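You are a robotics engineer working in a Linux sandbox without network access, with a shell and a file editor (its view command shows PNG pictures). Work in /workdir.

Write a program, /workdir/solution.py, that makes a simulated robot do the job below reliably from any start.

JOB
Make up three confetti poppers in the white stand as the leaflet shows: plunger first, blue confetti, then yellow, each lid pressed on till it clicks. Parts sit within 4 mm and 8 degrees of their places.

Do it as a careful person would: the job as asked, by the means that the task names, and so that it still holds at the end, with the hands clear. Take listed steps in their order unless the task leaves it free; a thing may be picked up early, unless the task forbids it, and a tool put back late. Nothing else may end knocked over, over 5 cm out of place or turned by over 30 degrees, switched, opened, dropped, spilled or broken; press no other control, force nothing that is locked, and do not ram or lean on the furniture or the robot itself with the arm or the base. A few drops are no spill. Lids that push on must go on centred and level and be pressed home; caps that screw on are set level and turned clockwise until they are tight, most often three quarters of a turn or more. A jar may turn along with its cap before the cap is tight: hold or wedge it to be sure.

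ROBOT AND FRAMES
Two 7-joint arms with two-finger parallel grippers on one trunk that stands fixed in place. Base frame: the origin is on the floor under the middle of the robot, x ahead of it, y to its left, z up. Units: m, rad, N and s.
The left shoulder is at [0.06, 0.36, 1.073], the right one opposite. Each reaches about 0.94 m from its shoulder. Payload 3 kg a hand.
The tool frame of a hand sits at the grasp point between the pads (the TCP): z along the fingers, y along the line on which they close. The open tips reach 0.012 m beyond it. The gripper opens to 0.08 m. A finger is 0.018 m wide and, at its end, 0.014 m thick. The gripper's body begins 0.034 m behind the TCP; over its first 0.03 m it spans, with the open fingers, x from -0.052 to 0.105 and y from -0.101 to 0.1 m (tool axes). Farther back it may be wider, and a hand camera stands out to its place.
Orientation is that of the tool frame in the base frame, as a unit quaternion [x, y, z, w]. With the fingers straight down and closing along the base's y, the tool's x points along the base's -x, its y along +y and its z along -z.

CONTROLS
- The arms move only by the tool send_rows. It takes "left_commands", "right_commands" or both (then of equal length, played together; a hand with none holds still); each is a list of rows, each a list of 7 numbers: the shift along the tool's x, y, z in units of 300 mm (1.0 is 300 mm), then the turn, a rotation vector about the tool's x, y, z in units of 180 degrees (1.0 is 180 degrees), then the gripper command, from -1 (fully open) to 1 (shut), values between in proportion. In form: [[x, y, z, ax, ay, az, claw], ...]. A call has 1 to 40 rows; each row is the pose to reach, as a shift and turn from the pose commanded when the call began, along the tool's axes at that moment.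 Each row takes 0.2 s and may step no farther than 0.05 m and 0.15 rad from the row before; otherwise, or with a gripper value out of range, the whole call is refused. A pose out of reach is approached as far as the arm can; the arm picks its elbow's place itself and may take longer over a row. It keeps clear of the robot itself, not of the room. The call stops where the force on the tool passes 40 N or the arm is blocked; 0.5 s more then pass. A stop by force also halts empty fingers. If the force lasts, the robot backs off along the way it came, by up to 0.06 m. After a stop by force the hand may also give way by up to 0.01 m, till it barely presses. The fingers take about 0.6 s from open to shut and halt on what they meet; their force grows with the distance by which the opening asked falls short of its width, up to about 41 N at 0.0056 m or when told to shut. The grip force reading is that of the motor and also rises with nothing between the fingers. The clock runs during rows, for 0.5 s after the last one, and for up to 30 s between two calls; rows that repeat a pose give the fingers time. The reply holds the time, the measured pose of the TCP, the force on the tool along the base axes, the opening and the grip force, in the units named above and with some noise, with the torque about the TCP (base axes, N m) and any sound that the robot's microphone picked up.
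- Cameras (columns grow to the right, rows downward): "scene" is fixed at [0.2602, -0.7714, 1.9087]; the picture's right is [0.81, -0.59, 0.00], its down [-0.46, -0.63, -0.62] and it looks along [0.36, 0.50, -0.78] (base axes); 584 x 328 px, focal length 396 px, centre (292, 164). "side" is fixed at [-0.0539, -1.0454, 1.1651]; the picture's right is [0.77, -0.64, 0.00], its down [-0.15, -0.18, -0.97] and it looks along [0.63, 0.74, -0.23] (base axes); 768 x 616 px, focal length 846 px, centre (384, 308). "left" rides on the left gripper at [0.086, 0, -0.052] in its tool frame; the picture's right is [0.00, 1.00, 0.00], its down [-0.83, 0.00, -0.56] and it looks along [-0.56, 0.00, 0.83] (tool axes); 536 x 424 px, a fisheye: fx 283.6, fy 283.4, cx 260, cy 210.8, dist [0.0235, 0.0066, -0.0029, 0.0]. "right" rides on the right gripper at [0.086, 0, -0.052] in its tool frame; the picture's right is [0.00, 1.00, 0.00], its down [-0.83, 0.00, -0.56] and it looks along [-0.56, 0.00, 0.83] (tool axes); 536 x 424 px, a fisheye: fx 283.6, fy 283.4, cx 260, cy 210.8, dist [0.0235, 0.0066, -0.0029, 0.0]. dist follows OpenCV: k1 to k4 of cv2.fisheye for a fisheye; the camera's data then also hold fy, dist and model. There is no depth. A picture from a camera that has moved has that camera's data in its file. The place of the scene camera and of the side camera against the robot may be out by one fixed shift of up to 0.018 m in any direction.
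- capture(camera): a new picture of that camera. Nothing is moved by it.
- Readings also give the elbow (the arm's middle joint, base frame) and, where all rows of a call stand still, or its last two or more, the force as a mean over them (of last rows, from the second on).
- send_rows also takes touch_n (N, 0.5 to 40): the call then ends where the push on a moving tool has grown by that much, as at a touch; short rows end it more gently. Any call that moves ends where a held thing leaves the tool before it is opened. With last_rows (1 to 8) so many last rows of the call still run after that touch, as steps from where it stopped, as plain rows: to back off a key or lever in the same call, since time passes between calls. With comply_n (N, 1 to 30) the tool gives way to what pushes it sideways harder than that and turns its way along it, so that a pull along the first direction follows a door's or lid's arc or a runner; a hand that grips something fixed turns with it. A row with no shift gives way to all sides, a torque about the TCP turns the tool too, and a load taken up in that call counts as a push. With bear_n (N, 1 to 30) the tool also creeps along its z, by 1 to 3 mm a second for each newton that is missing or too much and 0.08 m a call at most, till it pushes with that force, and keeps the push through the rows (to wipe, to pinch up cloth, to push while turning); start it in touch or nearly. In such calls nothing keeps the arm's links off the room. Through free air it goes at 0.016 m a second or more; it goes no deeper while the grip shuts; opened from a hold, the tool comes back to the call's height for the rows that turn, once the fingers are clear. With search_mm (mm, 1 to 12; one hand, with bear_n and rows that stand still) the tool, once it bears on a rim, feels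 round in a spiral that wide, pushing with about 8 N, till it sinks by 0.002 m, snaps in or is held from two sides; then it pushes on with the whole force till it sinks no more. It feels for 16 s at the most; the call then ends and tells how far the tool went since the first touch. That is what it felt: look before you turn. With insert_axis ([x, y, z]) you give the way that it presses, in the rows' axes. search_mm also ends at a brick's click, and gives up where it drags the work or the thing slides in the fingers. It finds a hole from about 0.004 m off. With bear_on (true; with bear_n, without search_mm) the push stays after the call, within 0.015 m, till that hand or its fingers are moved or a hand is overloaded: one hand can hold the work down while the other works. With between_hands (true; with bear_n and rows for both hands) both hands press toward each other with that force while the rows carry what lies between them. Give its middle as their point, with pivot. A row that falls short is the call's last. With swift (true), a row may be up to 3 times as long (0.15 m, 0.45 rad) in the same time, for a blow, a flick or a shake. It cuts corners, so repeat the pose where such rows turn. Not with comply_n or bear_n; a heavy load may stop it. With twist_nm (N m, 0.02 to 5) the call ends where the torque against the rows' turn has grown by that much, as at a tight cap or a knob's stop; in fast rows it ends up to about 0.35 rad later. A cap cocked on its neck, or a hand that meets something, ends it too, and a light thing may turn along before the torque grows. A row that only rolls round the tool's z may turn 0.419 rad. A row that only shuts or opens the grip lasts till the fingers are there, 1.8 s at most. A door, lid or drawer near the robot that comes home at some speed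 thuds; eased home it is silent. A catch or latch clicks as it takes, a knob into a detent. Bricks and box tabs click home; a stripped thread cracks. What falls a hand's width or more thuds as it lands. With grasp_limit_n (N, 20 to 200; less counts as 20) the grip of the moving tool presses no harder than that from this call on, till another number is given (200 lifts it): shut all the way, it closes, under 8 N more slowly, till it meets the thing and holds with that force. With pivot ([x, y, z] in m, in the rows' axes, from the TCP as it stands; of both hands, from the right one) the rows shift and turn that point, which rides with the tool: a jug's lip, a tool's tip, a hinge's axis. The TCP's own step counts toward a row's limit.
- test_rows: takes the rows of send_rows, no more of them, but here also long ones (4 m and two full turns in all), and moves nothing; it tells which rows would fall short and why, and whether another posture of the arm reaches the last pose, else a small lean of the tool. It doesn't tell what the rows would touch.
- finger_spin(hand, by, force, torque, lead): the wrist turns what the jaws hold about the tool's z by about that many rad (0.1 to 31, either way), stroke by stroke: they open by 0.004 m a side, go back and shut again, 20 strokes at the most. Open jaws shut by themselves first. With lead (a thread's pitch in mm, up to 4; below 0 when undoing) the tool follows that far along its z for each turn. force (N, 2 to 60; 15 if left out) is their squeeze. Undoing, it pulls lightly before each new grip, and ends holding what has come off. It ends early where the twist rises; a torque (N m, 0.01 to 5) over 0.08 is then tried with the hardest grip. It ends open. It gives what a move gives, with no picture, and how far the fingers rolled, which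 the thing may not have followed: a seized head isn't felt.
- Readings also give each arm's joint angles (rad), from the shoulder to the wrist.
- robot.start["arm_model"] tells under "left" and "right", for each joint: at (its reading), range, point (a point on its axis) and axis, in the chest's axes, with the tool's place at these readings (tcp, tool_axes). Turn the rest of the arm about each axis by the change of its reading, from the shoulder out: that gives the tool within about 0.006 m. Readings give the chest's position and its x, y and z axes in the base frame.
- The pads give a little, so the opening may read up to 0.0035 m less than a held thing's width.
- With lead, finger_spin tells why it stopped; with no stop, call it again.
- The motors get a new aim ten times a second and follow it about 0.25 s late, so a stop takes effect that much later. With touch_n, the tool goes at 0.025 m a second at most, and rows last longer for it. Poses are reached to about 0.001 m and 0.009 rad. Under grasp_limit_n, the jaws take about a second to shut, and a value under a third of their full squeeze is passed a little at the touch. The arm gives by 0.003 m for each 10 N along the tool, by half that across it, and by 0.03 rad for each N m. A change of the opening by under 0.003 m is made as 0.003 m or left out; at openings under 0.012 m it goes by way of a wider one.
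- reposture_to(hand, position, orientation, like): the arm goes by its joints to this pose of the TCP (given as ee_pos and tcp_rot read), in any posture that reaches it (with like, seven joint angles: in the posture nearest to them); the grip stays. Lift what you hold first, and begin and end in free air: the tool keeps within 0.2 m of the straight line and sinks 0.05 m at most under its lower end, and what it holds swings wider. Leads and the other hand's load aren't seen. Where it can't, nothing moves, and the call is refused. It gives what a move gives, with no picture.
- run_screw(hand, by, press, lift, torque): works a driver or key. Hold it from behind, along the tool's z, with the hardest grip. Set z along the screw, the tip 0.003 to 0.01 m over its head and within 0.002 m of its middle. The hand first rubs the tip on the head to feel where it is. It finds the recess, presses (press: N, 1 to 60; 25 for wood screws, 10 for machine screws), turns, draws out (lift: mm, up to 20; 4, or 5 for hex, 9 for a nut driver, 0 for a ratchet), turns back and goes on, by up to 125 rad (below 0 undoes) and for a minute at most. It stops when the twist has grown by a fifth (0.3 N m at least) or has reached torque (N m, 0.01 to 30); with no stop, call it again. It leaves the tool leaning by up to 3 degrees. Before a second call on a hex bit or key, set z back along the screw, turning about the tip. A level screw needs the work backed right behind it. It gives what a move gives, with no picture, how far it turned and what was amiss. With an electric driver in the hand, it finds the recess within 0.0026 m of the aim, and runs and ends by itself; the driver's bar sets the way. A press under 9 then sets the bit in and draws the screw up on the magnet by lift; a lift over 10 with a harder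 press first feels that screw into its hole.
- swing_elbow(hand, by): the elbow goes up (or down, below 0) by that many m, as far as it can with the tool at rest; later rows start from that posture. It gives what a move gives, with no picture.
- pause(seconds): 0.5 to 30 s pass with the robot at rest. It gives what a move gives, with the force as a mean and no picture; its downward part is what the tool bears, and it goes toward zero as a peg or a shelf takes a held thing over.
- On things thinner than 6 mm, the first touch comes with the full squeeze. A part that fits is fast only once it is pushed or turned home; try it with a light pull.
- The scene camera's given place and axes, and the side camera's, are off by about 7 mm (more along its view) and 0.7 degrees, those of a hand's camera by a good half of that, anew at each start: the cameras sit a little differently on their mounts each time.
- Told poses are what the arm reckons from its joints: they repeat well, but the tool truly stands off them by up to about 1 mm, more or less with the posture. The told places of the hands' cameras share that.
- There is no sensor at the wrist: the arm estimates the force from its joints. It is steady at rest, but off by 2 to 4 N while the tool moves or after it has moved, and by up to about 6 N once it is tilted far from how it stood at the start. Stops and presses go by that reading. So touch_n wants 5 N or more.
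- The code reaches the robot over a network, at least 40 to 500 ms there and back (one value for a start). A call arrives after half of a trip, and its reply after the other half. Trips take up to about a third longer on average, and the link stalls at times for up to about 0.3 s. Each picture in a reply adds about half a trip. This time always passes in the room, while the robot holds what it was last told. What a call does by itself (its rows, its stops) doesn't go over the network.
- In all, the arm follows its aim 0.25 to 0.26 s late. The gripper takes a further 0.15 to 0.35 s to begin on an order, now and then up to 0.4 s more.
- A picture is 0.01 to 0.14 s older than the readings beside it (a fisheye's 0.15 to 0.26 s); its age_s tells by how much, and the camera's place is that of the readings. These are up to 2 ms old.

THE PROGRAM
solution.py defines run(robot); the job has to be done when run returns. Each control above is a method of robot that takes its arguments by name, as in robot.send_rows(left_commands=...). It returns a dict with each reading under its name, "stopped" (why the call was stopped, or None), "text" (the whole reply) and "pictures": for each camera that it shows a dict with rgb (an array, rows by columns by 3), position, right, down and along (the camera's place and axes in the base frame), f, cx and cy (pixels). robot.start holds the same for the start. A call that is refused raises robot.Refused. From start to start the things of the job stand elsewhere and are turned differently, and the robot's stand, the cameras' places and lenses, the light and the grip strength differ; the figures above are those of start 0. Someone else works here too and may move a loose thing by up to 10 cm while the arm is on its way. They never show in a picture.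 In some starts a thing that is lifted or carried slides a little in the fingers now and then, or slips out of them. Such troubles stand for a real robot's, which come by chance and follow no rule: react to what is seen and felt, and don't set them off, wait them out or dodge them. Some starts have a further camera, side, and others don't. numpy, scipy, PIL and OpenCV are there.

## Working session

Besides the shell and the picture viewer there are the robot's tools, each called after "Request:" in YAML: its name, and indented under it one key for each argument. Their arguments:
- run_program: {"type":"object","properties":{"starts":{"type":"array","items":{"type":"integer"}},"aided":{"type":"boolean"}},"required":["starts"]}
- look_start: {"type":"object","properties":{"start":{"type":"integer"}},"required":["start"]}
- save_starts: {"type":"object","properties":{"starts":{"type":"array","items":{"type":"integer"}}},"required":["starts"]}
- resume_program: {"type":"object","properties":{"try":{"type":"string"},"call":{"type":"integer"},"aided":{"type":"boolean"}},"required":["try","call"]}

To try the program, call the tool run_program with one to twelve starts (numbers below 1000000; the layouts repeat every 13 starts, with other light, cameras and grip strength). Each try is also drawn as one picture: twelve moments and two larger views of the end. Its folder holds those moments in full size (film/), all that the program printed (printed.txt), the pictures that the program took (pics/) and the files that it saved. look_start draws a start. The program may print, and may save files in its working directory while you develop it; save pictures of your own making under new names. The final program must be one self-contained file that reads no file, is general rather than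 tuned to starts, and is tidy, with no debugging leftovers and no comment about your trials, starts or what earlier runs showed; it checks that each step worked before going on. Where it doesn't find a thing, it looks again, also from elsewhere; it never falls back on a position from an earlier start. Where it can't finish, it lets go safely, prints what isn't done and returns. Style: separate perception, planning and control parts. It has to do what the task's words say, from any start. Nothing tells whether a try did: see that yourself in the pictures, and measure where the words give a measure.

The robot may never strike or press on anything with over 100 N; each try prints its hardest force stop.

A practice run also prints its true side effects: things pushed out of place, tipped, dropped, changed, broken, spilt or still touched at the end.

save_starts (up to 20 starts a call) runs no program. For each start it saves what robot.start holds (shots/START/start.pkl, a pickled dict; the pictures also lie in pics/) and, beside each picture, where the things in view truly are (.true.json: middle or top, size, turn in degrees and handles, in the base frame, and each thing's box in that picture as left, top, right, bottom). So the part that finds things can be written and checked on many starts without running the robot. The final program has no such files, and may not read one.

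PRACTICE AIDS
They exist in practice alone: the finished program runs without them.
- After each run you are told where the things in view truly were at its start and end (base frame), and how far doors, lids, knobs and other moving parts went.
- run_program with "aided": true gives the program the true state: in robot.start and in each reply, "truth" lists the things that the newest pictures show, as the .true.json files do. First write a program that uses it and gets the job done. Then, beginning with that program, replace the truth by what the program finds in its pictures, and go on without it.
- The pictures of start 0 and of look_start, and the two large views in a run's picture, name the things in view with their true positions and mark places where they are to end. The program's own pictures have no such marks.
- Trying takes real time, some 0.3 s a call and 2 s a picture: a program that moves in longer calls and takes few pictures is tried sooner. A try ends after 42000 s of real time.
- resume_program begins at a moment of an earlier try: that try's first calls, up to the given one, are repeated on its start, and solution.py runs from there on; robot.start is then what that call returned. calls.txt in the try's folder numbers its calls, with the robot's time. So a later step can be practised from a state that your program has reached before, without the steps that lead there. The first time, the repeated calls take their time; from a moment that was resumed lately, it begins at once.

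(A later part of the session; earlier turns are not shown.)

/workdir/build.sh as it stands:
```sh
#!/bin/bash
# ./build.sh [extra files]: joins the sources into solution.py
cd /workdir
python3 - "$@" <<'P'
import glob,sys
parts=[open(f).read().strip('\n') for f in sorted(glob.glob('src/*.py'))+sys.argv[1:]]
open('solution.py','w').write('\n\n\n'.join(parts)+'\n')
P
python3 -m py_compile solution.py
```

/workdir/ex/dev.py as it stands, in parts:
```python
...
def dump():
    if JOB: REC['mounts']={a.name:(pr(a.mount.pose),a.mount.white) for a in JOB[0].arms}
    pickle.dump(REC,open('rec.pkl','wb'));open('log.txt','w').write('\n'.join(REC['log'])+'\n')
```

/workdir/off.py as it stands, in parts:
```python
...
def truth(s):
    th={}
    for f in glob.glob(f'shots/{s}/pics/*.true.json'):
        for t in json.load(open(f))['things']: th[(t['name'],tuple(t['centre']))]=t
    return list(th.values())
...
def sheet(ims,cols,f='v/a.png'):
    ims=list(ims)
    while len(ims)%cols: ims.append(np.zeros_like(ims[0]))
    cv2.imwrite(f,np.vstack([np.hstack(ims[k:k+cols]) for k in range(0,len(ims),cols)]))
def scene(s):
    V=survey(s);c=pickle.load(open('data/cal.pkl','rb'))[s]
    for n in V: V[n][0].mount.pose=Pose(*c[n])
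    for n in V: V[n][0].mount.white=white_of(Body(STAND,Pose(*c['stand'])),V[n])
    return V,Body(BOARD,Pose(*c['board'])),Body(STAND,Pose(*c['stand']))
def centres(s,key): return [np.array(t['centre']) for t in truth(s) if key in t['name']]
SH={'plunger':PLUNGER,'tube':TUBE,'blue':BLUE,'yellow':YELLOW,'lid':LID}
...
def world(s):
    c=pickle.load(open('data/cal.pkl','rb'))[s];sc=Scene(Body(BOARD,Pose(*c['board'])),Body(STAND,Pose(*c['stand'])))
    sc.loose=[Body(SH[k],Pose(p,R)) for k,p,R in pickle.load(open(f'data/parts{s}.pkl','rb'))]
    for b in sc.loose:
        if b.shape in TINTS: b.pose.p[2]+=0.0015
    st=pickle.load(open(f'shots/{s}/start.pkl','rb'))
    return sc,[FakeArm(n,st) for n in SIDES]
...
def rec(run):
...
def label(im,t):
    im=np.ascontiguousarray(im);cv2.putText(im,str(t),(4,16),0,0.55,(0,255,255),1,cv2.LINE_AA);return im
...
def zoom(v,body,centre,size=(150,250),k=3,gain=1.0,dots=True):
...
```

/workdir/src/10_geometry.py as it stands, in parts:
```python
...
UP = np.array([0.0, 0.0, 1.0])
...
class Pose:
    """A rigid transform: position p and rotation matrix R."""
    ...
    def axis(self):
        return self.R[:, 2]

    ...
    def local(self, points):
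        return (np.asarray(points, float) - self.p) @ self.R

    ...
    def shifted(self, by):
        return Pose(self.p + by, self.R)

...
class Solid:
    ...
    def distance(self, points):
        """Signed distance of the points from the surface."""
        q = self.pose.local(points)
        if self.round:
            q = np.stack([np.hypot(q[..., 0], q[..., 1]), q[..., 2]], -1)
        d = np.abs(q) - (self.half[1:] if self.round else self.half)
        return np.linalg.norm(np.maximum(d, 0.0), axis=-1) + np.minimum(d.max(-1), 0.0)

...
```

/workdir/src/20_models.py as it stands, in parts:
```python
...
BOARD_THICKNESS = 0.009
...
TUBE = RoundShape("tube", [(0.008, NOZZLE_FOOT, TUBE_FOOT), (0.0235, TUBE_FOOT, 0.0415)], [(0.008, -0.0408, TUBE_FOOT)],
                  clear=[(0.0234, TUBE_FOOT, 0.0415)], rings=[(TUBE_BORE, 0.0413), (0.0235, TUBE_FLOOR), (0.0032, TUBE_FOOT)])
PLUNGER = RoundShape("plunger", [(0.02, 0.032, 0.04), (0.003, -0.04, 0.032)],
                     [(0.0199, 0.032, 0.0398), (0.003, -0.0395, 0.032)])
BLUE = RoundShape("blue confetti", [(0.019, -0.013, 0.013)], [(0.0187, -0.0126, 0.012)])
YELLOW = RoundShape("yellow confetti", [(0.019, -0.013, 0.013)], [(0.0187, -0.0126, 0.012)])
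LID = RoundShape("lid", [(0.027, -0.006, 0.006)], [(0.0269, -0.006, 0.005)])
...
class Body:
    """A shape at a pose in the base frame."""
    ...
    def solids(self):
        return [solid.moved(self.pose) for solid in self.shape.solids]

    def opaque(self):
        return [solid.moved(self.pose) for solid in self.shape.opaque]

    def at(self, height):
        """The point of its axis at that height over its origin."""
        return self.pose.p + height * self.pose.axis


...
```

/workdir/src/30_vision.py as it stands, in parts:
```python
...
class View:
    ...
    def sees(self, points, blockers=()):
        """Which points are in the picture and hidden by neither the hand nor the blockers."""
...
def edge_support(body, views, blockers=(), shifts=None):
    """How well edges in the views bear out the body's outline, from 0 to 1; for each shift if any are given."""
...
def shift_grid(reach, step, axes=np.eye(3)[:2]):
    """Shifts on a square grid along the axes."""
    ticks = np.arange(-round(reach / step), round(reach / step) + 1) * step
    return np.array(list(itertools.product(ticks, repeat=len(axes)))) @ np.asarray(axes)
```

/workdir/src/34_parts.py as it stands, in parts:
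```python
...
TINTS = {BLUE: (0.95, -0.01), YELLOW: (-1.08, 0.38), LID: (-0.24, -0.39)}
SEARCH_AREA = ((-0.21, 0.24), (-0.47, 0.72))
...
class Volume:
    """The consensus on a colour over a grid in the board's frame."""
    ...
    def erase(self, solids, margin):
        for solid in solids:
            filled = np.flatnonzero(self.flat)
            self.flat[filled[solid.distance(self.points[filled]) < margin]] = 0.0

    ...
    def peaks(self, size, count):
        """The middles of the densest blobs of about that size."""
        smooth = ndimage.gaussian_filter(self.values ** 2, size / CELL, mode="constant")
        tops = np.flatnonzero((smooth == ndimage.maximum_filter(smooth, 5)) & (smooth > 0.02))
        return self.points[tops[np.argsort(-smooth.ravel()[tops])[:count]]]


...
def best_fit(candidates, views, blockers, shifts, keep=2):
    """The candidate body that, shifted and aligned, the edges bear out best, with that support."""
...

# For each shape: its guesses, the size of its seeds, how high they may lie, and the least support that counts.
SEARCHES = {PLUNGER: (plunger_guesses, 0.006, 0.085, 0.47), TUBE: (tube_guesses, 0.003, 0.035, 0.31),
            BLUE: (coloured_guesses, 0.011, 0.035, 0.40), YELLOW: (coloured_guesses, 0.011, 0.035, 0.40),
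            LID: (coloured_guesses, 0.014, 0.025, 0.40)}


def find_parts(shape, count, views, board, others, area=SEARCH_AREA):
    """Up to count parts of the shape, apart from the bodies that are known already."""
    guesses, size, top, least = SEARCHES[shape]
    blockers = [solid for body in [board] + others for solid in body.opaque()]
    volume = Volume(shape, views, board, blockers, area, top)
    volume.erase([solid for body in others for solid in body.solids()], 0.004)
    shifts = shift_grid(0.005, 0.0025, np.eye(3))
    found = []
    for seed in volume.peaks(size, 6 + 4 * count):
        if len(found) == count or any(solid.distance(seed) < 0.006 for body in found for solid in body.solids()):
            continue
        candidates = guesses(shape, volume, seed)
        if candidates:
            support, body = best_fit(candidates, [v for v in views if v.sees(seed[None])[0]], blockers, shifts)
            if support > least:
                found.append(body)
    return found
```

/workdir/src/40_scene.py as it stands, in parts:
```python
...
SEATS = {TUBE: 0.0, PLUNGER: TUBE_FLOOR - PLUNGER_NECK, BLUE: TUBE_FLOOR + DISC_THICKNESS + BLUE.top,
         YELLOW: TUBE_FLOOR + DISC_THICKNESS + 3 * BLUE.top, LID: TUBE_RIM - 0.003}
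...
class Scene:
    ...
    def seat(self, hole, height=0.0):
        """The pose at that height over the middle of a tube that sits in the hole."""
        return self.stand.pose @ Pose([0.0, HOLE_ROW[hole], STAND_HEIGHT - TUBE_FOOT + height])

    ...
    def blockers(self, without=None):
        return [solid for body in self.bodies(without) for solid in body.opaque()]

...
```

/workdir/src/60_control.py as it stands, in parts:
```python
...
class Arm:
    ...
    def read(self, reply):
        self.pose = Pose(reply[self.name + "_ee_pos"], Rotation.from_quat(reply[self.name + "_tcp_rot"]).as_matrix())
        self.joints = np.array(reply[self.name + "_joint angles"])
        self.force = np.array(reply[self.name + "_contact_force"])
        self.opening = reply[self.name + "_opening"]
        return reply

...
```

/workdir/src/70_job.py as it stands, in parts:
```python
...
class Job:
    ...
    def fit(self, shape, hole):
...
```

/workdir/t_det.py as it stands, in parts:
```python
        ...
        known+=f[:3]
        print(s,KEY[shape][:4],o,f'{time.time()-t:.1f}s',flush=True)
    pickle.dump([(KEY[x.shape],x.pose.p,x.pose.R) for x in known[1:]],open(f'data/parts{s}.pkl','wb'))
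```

```bash
cd /workdir && tail -42 runs/007*/log.txt | cut -c1-200; wc -l runs/007*/calls.txt; tail -42 runs/007*/calls.txt | cut -c1-220
```

```text
145 gripped None 0.0521 0.0540
146 load 0.0521 0.67 [0.0 -1.0 0.5] [0.1 0.4 0.0]
147 load 0.0521 0.66 [-0.5 0.3 -1.9] [0.0 3.1 0.0]
147   stand 0.67 [0.3 -0.2 -0.1]
147   tube 0.49 [-1.3 -0.0 -1.0] [0.5 0.4]
148 load 0.0521 0.66 [-0.3 -0.2 0.4] [-0.0 0.5 -0.0]
148   stand 0.61 [0.0 -0.2 -0.0]
148   tube 0.55 [-1.1 0.0 -0.7] [0.5 0.2]
149 load 0.0515 0.58 [1.9 -0.2 -2.7] [-0.1 7.4 -0.0]
149   stand 0.62 [0.1 -0.3 -0.2]
149   tube 0.55 [-1.0 0.4 -1.1] [0.6 0.1]
149    STOP stopped in row 6 (right hand): the force on the tool changed by as much as was asked; the commanded pose now lies on the row's line, as far along as the tool got
149 inserted stopped in row 6 (right hand): the force on the tool changed by as much as was asked; the commanded pose now lies on the row's line, as far along as the tool got [-2.0 -0.6 4.7] [-1.7 -0.
150 load 0.0462 0.37 [-7.9 0.2 -5.0] [0.1 12.5 0.0]
150 press None [-9.1 -5.1 6.9] [-0.9 -0.5 -19.1] 
150 press None [-9.1 -5.0 5.6] [-1.5 -0.6 -19.7] 
150 press None [-9.0 -5.0 5.5] [-1.4 -0.7 -16.4] 
150 press None [-8.6 -4.9 5.4] [-2.1 -1.0 -13.5] 
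150 press None [-8.1 -4.8 5.3] [-3.6 -1.1 -10.6] 
150 press None [-8.0 -4.9 5.0] [-1.8 0.4 -7.1] 
151 == lid 0 r w54 p20 -10/20>30/20 c0.5+0.9 True
152 hover 0.73 [0.1 -0.1 -0.9] 1.46
153 near 0.81 [0.1 -0.0 -0.7] 0.42
154 gripped None 0.0521 0.0540
155 load 0.0521 0.66 [-2.2 0.4 3.4] [0.1 -15.3 0.0]
156 load 0.0521 0.63 [0.8 -0.6 -3.1] [0.0 16.6 0.1]
156   stand 0.68 [0.2 0.4 -0.1]
156   tube 0.58 [-0.9 -0.9 -0.7] [0.5 0.3]
157 load 0.0521 0.66 [1.9 -0.5 -0.9] [-0.0 1.7 -0.0]
157   stand 0.66 [0.4 0.3 0.0]
157   tube 0.51 [-0.8 -0.8 -0.8] [0.5 0.5]
158 load 0.0521 0.65 [0.1 -0.3 -0.1] [-0.1 0.3 -0.0]
158   stand 0.65 [0.3 0.5 -0.1]
158   tube 0.44 [-0.6 -0.5 -0.4] [-0.1 0.0]
158 inserted None [-0.5 0.0 0.2] [1.3 -0.2 2.3]
159 load 0.0521 0.65 [0.4 0.4 -0.2] [-0.0 1.3 -0.0]
159 press None [0.2 0.2 0.1] [0.2 -0.4 4.3] 
159 press None [0.6 -0.0 0.1] [0.4 -1.0 6.5] 
159 press None [0.9 0.1 -0.2] [-0.6 -1.1 9.0] 
159 press None [0.9 -0.2 -0.9] [-1.9 -1.3 8.6] 
159 press None [0.9 -0.1 -2.0] [-0.6 -1.0 10.9] 
159 press None [0.9 -0.0 -2.0] [-1.0 -1.2 14.0] 
769 runs/007_start1/calls.txt
728 874.3 s send_rows
729 875.7 s send_rows
730 876.7 s pause
731 876.8 s capture
732 878.6 s send_rows
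733 879.7 s pause
734 879.8 s capture
735 881.6 s send_rows
736 882.6 s pause
737 883.8 s send_rows
738 885.3 s send_rows
739 886.4 s pause
740 886.5 s capture
741 888.9 s reposture_to
742 889.9 s reposture_to
743 891.0 s pause
744 891.0 s capture
745 892.0 s send_rows
746 893.0 s pause
747 893.1 s capture
748 894.2 s send_rows
749 895.3 s pause
750 895.4 s capture
751 896.3 s send_rows
752 897.4 s pause
753 900.9 s send_rows
754 901.9 s pause
755 903.0 s pause
756 903.0 s capture
757 904.3 s send_rows
758 905.5 s send_rows
759 906.7 s send_rows
760 907.8 s send_rows
761 909.5 s send_rows
762 910.6 s send_rows
763 911.8 s send_rows
764 913.4 s send_rows
765 914.5 s pause
766 915.4 s send_rows
767 916.4 s send_rows
768 917.4 s pause
769 917.5 s capture
```

```bash
cd /workdir && cat > ex/p1.py <<'E'
def run(robot):
    st=robot.start
    print(sorted(st.keys()))
    def pose(r): return Pose(r['right_ee_pos'],Rotation.from_quat(r['right_tcp_rot']).as_matrix())
    P=pose(st);f0=np.array(st['right_contact_force']);z0=P.p[2]
    down=-UP@P.R
    def show(t,r): print(t,f"{r['clock']:.1f}",np.round((pose(r).p-P.p)*1e3,1),np.round(np.array(r['right_contact_force'])-f0,1),r['right_opening'],r['stopped'],{k:r[k] for k in r if not k.startswith(('left','right','chest','text','pictures','clock','stopped'))}, r['text'][:260].replace('\n',' / ') if 'click' in r['text'] else '')
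    row=lambda d:[*(d*down/0.3).tolist(),0,0,0,1.0]
    for k in range(9):
        r=robot.send_rows(right_commands=[row(0.001*(j+1)) for j in range(3)]+[row(0.003)]*2);show(k,r)
        if k==0: print(r['text'])
        if r['stopped']: break
    robot.capture(camera='right')
    r=robot.send_rows(right_commands=[row(-0.002*(j+1)) for j in range(5)]);show('up',r)
    r=robot.send_rows(right_commands=[[0,0,0,0,0,0,-0.7]]);show('open',r)
    r=robot.send_rows(right_commands=[row(-0.02*(j+1))[:6]+[-1] for j in range(3)]);show('up',r)
    robot.pause(seconds=0.5);robot.capture(camera='right')
E
./build.sh ex/p1.py
```

```text
(no output)
```

Request:
resume_program:
  try: "007_start1"
  call: 752

```text
start 1: the program ran to its end; ended at 918 s after 15 calls; force stops 4, the hardest at 52 N; side effects: wk yellow on the floor; picture: runs/008_start1/film.png
truly, at the start (base frame, m): popper tube middle [0.759, 0.28, 0.79], turned -174.0 degrees; popper plunger middle [0.772, 0.471, 0.752], turned 121.0 degrees; blue confetti stack middle [0.85, -0.18, 0.762], turned -90.0 degrees; yellow confetti stack middle [0.85, -0.265, 0.762], turned -90.0 degrees; popper tube middle [0.626, 0.321, 0.79], turned -163.0 degrees; popper plunger middle [0.669, 0.425, 0.761], turned -79.0 degrees; blue confetti stack middle [0.777, -0.377, 0.762], turned -39.0 degrees; yellow confetti stack middle [0.765, -0.18, 0.762], turned -90.0 degrees; popper tube middle [0.638, 0.066, 0.79], turned -58.0 degrees; popper plunger middle [0.585, 0.217, 0.756], turned 145.0 degrees; blue confetti stack middle [0.765, -0.265, 0.762], turned -90.0 degrees; yellow confetti stack middle [0.85, -0.35, 0.762], turned -90.0 degrees; popper lid middle [0.675, -0.18, 0.755], turned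 -90.0 degrees; popper lid middle [0.675, -0.265, 0.755], turned -90.0 degrees; popper lid middle [0.593, -0.399, 0.752], turned 51.0 degrees; popper kit board middle [0.75, 0.02, 0.764], turned -90.0 degrees
truly, at the end (base frame, m): popper tube middle [0.801, 0.02, 0.859], turned 127.0 degrees; popper plunger middle [0.801, 0.108, 0.801], turned 69.0 degrees; blue confetti stack middle [0.803, -0.064, 0.858], turned -124.0 degrees; yellow confetti stack middle [0.527, 0.376, 0.019], turned 76.0 degrees; popper tube middle [0.801, -0.065, 0.859], turned -163.0 degrees; popper plunger middle [0.801, -0.064, 0.805], turned 75.0 degrees; blue confetti stack middle [0.793, 0.141, 0.85], turned -63.0 degrees; yellow confetti stack middle [0.945, 0.11, 0.753], turned -100.0 degrees; popper tube middle [0.935, 0.017, 0.766], turned -29.0 degrees; popper plunger middle [0.8, 0.02, 0.805], turned 100.0 degrees; blue confetti stack middle [0.801, 0.02, 0.906], turned -13.0 degrees; yellow confetti stack middle [0.802, -0.064, 0.884], turned -58.0 degrees; popper lid middle [0.801, -0.065, 0.897], turned -46.0 degrees; popper lid middle [0.792, 0.012, 0.909], turned -125.0 degrees; popper lid middle [0.803, 0.107, 0.854], turned -167.0 degrees; popper stand middle [0.801, 0.02, 0.79], turned -90.0 degrees
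ntact_force', 'left_ee_pos', 'left_elbow', 'left_finger_force', 'left_joint angles', 'left_mean force', 'left_moment', 'left_opening', 'left_tcp_rot', 'pictures', 'right_contact_force', 'right_ee_pos', 'right_elbow', 'right_finger_force', 'right_joint angles', 'right_mean force', 'right_moment', 'right_opening', 'right_tcp_rot', 'stopped', 'stops so far', 'text']
0 898.9 [-0.2  0.  -3. ] [ 0.  -1.4  0.7] 0.0521 None {'stops so far': '4, the hardest at 52 N'} 
clock: 898.9
left_ee_pos: [0.4199, 0.4496, 1.0801]
left_tcp_rot: [0.003, 1.0, 0.001, 0.001]
left_contact_force: [-1.1, 0.1, -2.0]
left_mean force: [-1.1, 0.06, -1.92]
left_moment: [0.16, -0.29, -0.07]
left_opening: 0.0799
left_finger_force: 0.0
left_joint angles: [-0.237, -0.56, -0.005, 2.595, -0.003, 1.105, -0.246]
left_elbow: [-0.036, 0.3369, 1.3841]
right_ee_pos: [0.7991, -0.0655, 0.9157]
right_tcp_rot: [0.956, 0.255, 0.14, -0.036]
right_contact_force: [-0.4, -0.6, -0.2]
right_mean force: [-0.31, -0.63, -0.21]
right_moment: [0.11, -0.05, 0.18]
right_opening: 0.0521
right_finger_force: 17.6
right_joint angles: [0.286, 0.817, 0.119, 1.339, -0.066, 0.705, -3.264]
right_elbow: [0.3319, -0.2698, 1.2301]
right joints allow a turn about the tool's z of: [5.76, -0.698]
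chest position: [-0.0001, -0.0001, 1.073]
chest axes: [[1.0, 0.0, 0.0], [0.0, 1.0, 0.0], [0.0, 0.0, 1.0]]
stops so far: 4, the hardest at 52 N
1 900.5 [-0.1 -0.1 -5.6] [ 0.5 -0.2  2.3] 0.0521 None {'stops so far': '4, the hardest at 52 N'} 
2 902.0 [-0.2 -0.2 -8.9] [ 0.2 -0.8  1.2] 0.0521 None {'stops so far': '4, the hardest at 52 N'} 
3 903.6 [ -0.1  -0.2 -10.7] [ 0.7 -0.1  4.3] 0.0521 None {'stops so far': '4, the hardest at 52 N'} 
4 905.2 [  0.1  -0.2 -10.9] [-0.4 -0.6  7.6] 0.0521 None {'stops so far': '4, the hardest at 52 N'} 
5 906.7 [  0.4  -0.1 -11.7] [-2.6 -0.8 10.1] 0.0518 None {'stops so far': '4, the hardest at 52 N'} 
6 908.8 [  0.5  -0.5 -12.8] [-0.6 -0.3 12. ] 0.0515 None {'stops so far': '4, the hardest at 52 N'} 
7 910.5 [  0.7  -0.5 -13.1] [-1.5 -0.4 15. ] 0.0515 None {'stops so far': '4, the hardest at 52 N'} 
8 912.0 [  0.6  -0.5 -14.3] [-2.6 -2.7 18.6] 0.0515 None {'heard': 'snap', 'stops so far': '4, the hardest at 52 N'} 
up 913.7 [  0.2  -0.9 -14.3] [3.3 1.4 4.6] 0.0515 None {'stops so far': '4, the hardest at 52 N'} 
open 915.3 [  0.1  -0.8 -14.1] [2.2 0.4 0.5] 0.0677 None {'stops so far': '4, the hardest at 52 N'} 
up 916.5 [-0.5 -0.6 42.5] [ 0.3  0.2 -0.7] 0.0795 None {'stops so far': '4, the hardest at 52 N'}
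```

```bash
cd /workdir
./build.sh && cat > t_det7.py <<'E'
from off import *
R=rec('007_start1');V=[R[k] for k in range(21)];sc=V[-1].scene;sc=R[21].scene
b,st=sc.board,sc.stand
print([v.arm[0] for v in V])
for p in sc.loose:
    if p.shape is TUBE: print(b.pose.local(p.pose.p),p.pose.axis,[round(edge_support(p,[v],sc.blockers(p)),2) for v in V])
known=[st]
for shape in (BLUE,YELLOW,LID,PLUNGER,TUBE):
    for name,vs in (('one',[v for v in V if v.arm==('right' if shape in TINTS else 'left')]),('all',V)):
        t=time.time();g=list(SEARCHES[shape]);g[3]=0.1;SEARCHES[shape]=tuple(g)
        f=find_parts(shape,6,vs,b,known);T=centres(1,{v:k for k,v in SH.items()}[shape])
        print(shape.name[:4],name,[f'{edge_support(x,vs,b.opaque()+st.opaque()):.2f}/{min(np.linalg.norm(c-x.pose.p) for c in T)*1e3:.0f}' for x in f],f'{time.time()-t:.1f}s')
    known+=[x for x in f if min(np.linalg.norm(c-x.pose.p) for c in T)<0.01]
E
export OMP_NUM_THREADS=1; python3 t_det7.py
```

```text
['l', 'l', 'l', 'l', 'l', 'l', 'l', 'l', 'l', 'l', 'l', 'l', 'r', 'r', 'r', 'r', 'r', 'r', 'r', 'r', 'r']
[0.0091 0.26   0.0421] [-0.0005 -0.0017  1.    ] [0.68, 0.59, 0.53, 0.39, 0.5, 0.66, 0.67, 0.19, 0.65, 0.42, 0.66, 0.0, 0.52, 0.0, 0.0, 0.51, 0.28, 0.0, 0.27, 0.0, 0.46]
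[ 0.0529 -0.4452 -0.0005] [-0.9854 -0.0761 -0.1523] [0.0, -0.01, 0.0, 0.0, 0.0, 0.0, 0.0, 0.31, 0.0, 0.0, 0.0, 0.44, -0.23, -0.06, -0.01, 0.0, 0.0, -0.17, -0.18, -0.01, 0.14]
[-0.124   0.301   0.0415] [-0.0028  0.0008  1.    ] [0.59, 0.61, 0.57, 0.36, 0.24, 0.4, 0.28, 0.0, 0.35, 0.47, 0.0, 0.0, 0.0, 0.0, 0.0, 0.0, 0.32, 0.0, 0.0, 0.0, 0.0]
blue one ['0.79/2', '0.78/2', '0.74/2'] 1.2s
blue all ['0.75/2', '0.70/2', '0.74/2'] 1.9s
yell one ['0.79/2', '0.80/2', '0.82/2', '0.25/90', '0.15/144'] 1.6s
yell all ['0.80/2', '0.75/2', '0.80/2', '0.26/101', '0.19/125'] 2.7s
lid one ['0.71/2', '0.89/2', '0.88/2'] 0.9s
lid all ['0.66/2', '0.89/2', '0.87/2'] 1.6s
plun one ['0.61/1', '0.22/624', '0.24/428', '0.56/0', '0.22/661', '0.17/575'] 7.2s
plun all ['0.13/140', '0.49/1', '0.13/592', '0.12/592', '0.22/664', '0.23/433'] 14.9s
tube one ['0.61/1', '0.16/508', '0.09/241', '0.53/1', '0.44/1', '0.14/99'] 7.9s
tube all ['0.06/361', '0.08/399', '0.58/1', '0.50/1', '0.42/1', '0.26/104'] 12.8s
```

```bash
cd /workdir && grep -n "==" runs/007*/log.txt | cut -c1-60 | tr '\n' ';'; cat > t_ver.py <<'E'
from off import *
R=rec('007_start1');ims=[]
for k,shape,hole in [(29,TUBE,0),(38,TUBE,1),(61,PLUNGER,0),(70,PLUNGER,1),(97,BLUE,1),(106,BLUE,0),(133,YELLOW,0),(160,LID,0)]:
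    v=R[k];sc=v.scene;sc.poppers[hole]=[s for s in sc.poppers[hole] if s is not shape]
    b=Body(shape,sc.seat(hole,SEATS[shape]));hs=np.arange(-0.006,0.08,0.002)
    sh=shift_grid(0.002,0.001)
    sup=[edge_support(Body(shape,b.pose.shifted(h*UP)),[v],sc.blockers(),sh).max() for h in hs]
    print(k,shape.name,' '.join(f'{x*100:.0f}' for x in sup))
    ims.append(label(zoom(v,[b],sc.seat(hole).p,(170,200),2),k))
sheet(ims,4)
E
export OMP_NUM_THREADS=1; python3 t_ver.py
```

```text
2: 20 == tube 0 l w47 p-30 140/30>140/30 c0.4+0.8 True;15: 29 == tube 1 l w47 p-30 180/30>120/30 c0.5+0.6 True;29: 38 == tube 2 r w70 p180 -86/9>-90/30 c0.7+0.8 False;38: 43 == tube 2 l w47 p-30 -17/61>120/30 c0.5+0.6 True;54: 52 == plunger 0 l w40 p-40 1/38>140/40 c0.5+0.8 True;71: 61 == plunger 1 l w40 p-50 -138/26>180/50 c0.5+0.7 True;87: 70 == plunger 2 l w40 p-70 -156/13>140/70 c1.1+0.7 True;103: 79 == blue confetti 2 r w38 p30 53/32>40/30 c0.7+0.9 Tr;119: 88 == blue confetti 1 r w38 p20 -51/19>40/20 c0.7+0.7 T;136: 97 == blue confetti 0 r w38 p20 71/22>30/20 c1.4+0.6 Tr;153:106 == yellow confetti 2 r w38 p30 19/30>40/30 c0.7+0.9 ;170:115 == yellow confetti 1 r w38 p20 -41/22>40/20 c0.9+0.7;189:124 == yellow confetti 0 r w38 p20 0/22>30/20 c0.7+0.6 T;205:133 == lid 2 r w54 p30 -105/22>30/30 c0.4+1.2 True;227:142 == lid 1 r w54 p20 80/20>30/20 c0.5+1.0 True;250:151 == lid 0 r w54 p20 -10/20>30/20 c0.5+0.9 True;29 tube 20 16 14 44 36 29 19 15 18 15 16 14 6 -1 6 8 5 7 2 1 6 2 5 -0 4 2 1 2 -0 3 8 4 5 1 -0 16 8 0 13 8 15 15 15
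38 tube 23 27 31 45 40 30 14 14 14 16 15 15 14 13 10 9 9 5 4 2 5 0 -2 -1 2 5 4 6 1 3 5 3 7 6 9 12 10 3 4 5 3 4 1
61 plunger 10 12 16 21 25 26 28 30 31 28 22 19 18 17 17 15 21 23 22 23 19 18 15 16 17 19 16 21 23 25 24 25 26 28 26 26 35 47 44 42 40 36 33
70 plunger 0 0 0 0 0 0 0 0 0 0 0 0 0 9 14 15 17 16 15 6 7 6 19 20 21 23 28 25 19 20 20 22 25 27 21 14 7 -0 -0 2 -0 0 2
97 blue confetti 32 32 33 38 38 38 38 38 37 36 35 35 35 37 39 40 41 42 44 46 47 49 50 51 53 53 53 56 61 65 66 68 68 67 62 53 48 47 47 45 44 44 44
106 blue confetti 57 57 59 64 64 63 63 61 54 49 49 48 49 47 44 42 41 41 42 41 42 43 47 46 42 39 36 34 34 34 34 32 31 29 25 19 15 9 4 6 7 7 7
133 yellow confetti 60 65 67 69 69 69 68 64 60 58 54 46 40 36 35 31 28 26 20 17 14 15 15 11 9 10 12 11 12 13 14 14 12 9 7 4 2 -0 4 10 8 10 8
160 lid 53 61 62 63 61 55 39 34 29 25 22 20 18 16 14 14 12 9 9 8 6 5 4 0 0 -1 -1 -2 -2 -4 -1 0 2 0 -1 1 4 7 5 8 9 11 13
```

View /workdir/v/a.png

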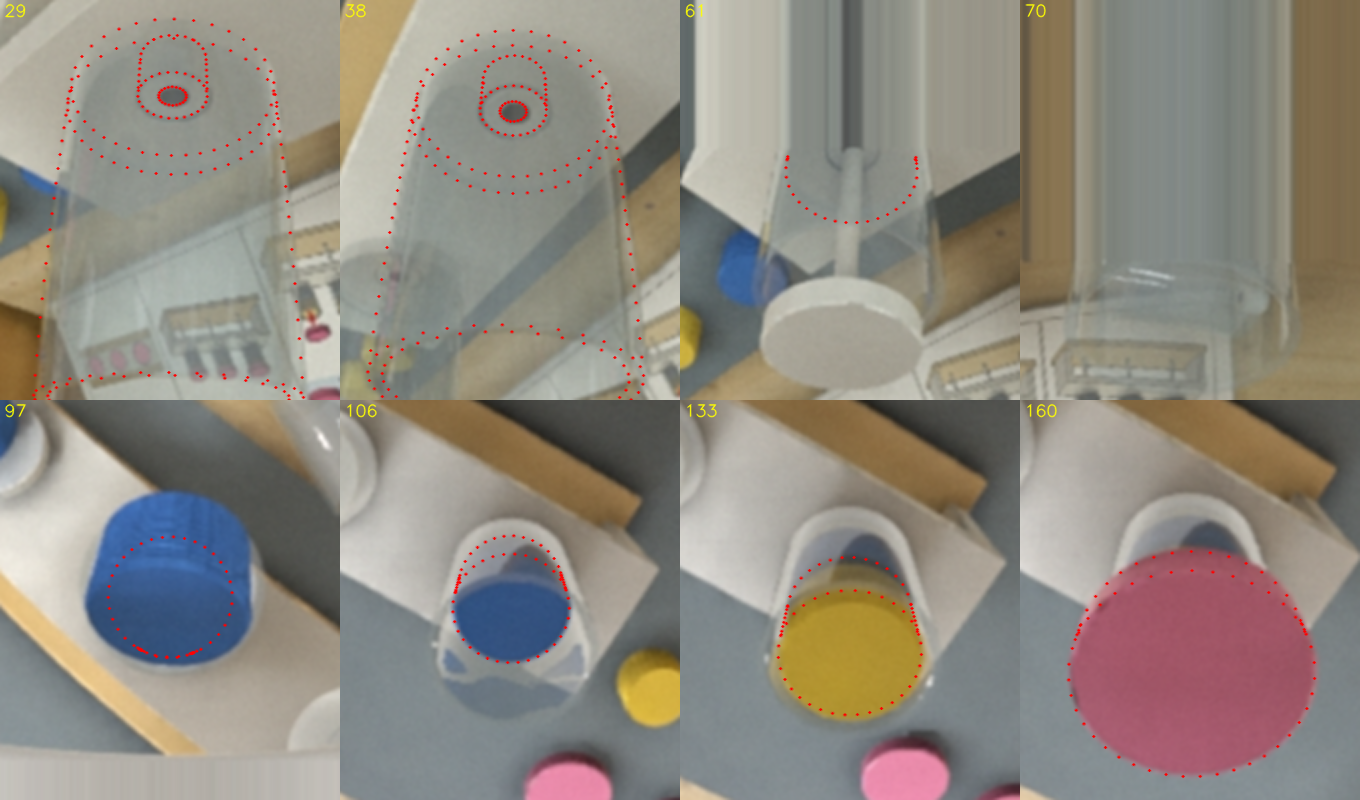

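```bash
cd /workdir && python3 - <<'P'
import re
def sub(f,a,b,n=1):
    s=open(f).read();assert a in s,(f,a);open(f,'w').write(s.replace(a,b,n))

# ---- detection
s=open('src/34_parts.py').read()
s=s[:s.index('# For each shape: its guesses')]+'''# For each shape: its guesses, the size of its seeds, how high they may lie, and the least support that counts.
SEARCHES = {PLUNGER: (plunger_guesses, 0.006, 0.085, 0.40), TUBE: (tube_guesses, 0.003, 0.035, 0.29),
            BLUE: (coloured_guesses, 0.011, 0.035, 0.42), YELLOW: (coloured_guesses, 0.011, 0.035, 0.42),
            LID: (coloured_guesses, 0.014, 0.025, 0.42)}


def witnesses(point, views):
    """The views that show a point from close by, of the camera that has most of them."""
    near = [view for view in views if np.linalg.norm(view.pose.p - point) < 0.5 and view.sees(point[None])[0]]
    return max(([view for view in near if view.mount is other.mount] for other in near), key=len, default=[])


def overlap(a, b):
    """How deep the axis of one round body lies in another body."""
    points = np.array([a.at(height) for height in np.linspace(-a.shape.top, a.shape.top, 9)])
    return -min(solid.distance(points).min() for solid in b.solids())


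def find_parts(shape, count, views, board, others, area=SEARCH_AREA, above=0.0):
    """Up to count parts of the shape that lie in the area (board frame), apart from the bodies known already."""
    guesses, size, top, least = SEARCHES[shape]
    blockers = [solid for body in [board] + others for solid in body.opaque()]
    volume = Volume(shape, views, board, blockers, area, top + above)
    volume.erase([solid for body in others for solid in body.solids()], 0.004)
    shifts = shift_grid(0.005, 0.0025, np.eye(3))
    fits = []
    for seed in volume.peaks(size, 10 + 4 * count):
        sure = [body for support, body in fits if support > least + 0.12]
        if len(sure) >= count or any(solid.distance(seed) < 0.006 for body in sure for solid in body.solids()):
            continue
        near, candidates = witnesses(seed, views), guesses(shape, volume, seed)
        if len(near) >= 2 and candidates:
            support, body = best_fit(candidates, near, blockers, shifts)
            lowest = board.pose.local(body.at(-body.shape.top * np.sign(body.pose.axis[2])))[2]
            if support > least and lowest > -BOARD_THICKNESS - 0.004:
                fits = sorted(fits + [(support, body)], key=lambda fit: -fit[0])
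                fits = [fit for k, fit in enumerate(fits) if all(overlap(fit[1], other) < 0.002 for _, other in fits[:k])]
    return [body for _, body in fits[:count]]
'''
open('src/34_parts.py','w').write(s)
P
./build.sh; cat > t_det.py <<'E'
from off import *
KEY={PLUNGER:'plunger',TUBE:'tube',BLUE:'blue',YELLOW:'yellow',LID:'lid'}
for s in map(int,sys.argv[1:]):
    V,b,st=scene(s);known=[st];o='';t=time.time()
    for shape in (BLUE,YELLOW,LID,PLUNGER,TUBE):
        vs=V['right']+V['left']
        f=find_parts(shape,3,vs,b,known);T=[x for x in truth(s) if KEY[shape] in x['name']];o+=' '+KEY[shape][:2]
        for x in f[:4]:
            k=min(T,key=lambda k:np.linalg.norm(k['centre']-x.pose.p));e=np.linalg.norm(k['centre']-x.pose.p)*1e3
            tilt=np.degrees(np.arccos(abs(x.pose.axis[2])))-min(k["tilt"],180-k["tilt"])
            o+=f' {edge_support(x,witnesses(x.pose.p,vs),b.opaque()+st.opaque())*100:.0f}'+(f'[{e:.0f}mm {tilt:.0f}d]' if e>3.5 or abs(tilt)>4 else '')
        if len(f)<3: o+=' MISSING'
        known+=f[:3]
    print(s,o,f'{time.time()-t:.0f}s',flush=True)
    pickle.dump([(KEY[x.shape],x.pose.p,x.pose.R) for x in known[1:]],open(f'data/parts{s}.pkl','wb'))
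E
export OMP_NUM_THREADS=1; (python3 t_det.py 0 1 2 3 4 5 6 > /tmp/a.txt 2>&1 & python3 t_det.py 7 8 9 10 11 12 > /tmp/b.txt 2>&1; wait); cat /tmp/a.txt /tmp/b.txt
```

```text
0  bl 77 76 68 ye 82 81 77 li 88 88 74 pl 64[4mm -6d] 60 55 tu 54 42 37 34s
1  bl 78 76 74 ye 81 80 79 li 87 87 74 pl 65 61 60 tu 61 56 48 19s
2  bl 75 72 68 ye 80 80[1mm 5d] 62 li 86 85 82 pl 66 61 60 tu 55 53 48 17s
3  bl 78 74 74 ye 81 80 76[2mm 4d] li 87 87 84 pl 67 66 62 tu 51 41 36 31s
4  bl 80 79 78 ye 82 81 74 li 88 88 85 pl 63 56 60 tu 59 52 49 22s
5  bl 75 74 71 ye 80 78 73 li 86 86 85 pl 68 61 59 tu 49 45 38 29s
6  bl 78 76[4mm 1d] 71[6mm 13d] ye 80[4mm 2d] 80 75[4mm 3d] li 88[4mm 1d] 87 87 pl 63 62 59 tu 52 49 42 16s
7  bl 79 79 76 ye 82[4mm 1d] 76[4mm 1d] 70[4mm 5d] li 87 87 85[4mm 1d] pl 72 71 68 tu 60 58 54 21s
8  bl 79 79 76[2mm 4d] ye 81 81[3mm 5d] 74 li 88 87 80 pl 63 58 56 tu 50 39 33 33s
9  bl 75 74 73 ye 81 80 78 li 86 86 83 pl 67 65 61 tu 58 54 53 22s
10  bl 78 78 74[4mm 2d] ye 82 80 80 li 88 87 82 pl 67 64 62 tu 56 45 43 16s
11  bl 78 74 74 ye 81 80 76 li 87 86 86 pl 71 66 59 tu 58 53 49 20s
12  bl 78 76 75[1mm 4d] ye 80 80 76 li 87 87 87 pl 67 65 63 tu 58 36 48 19s
```

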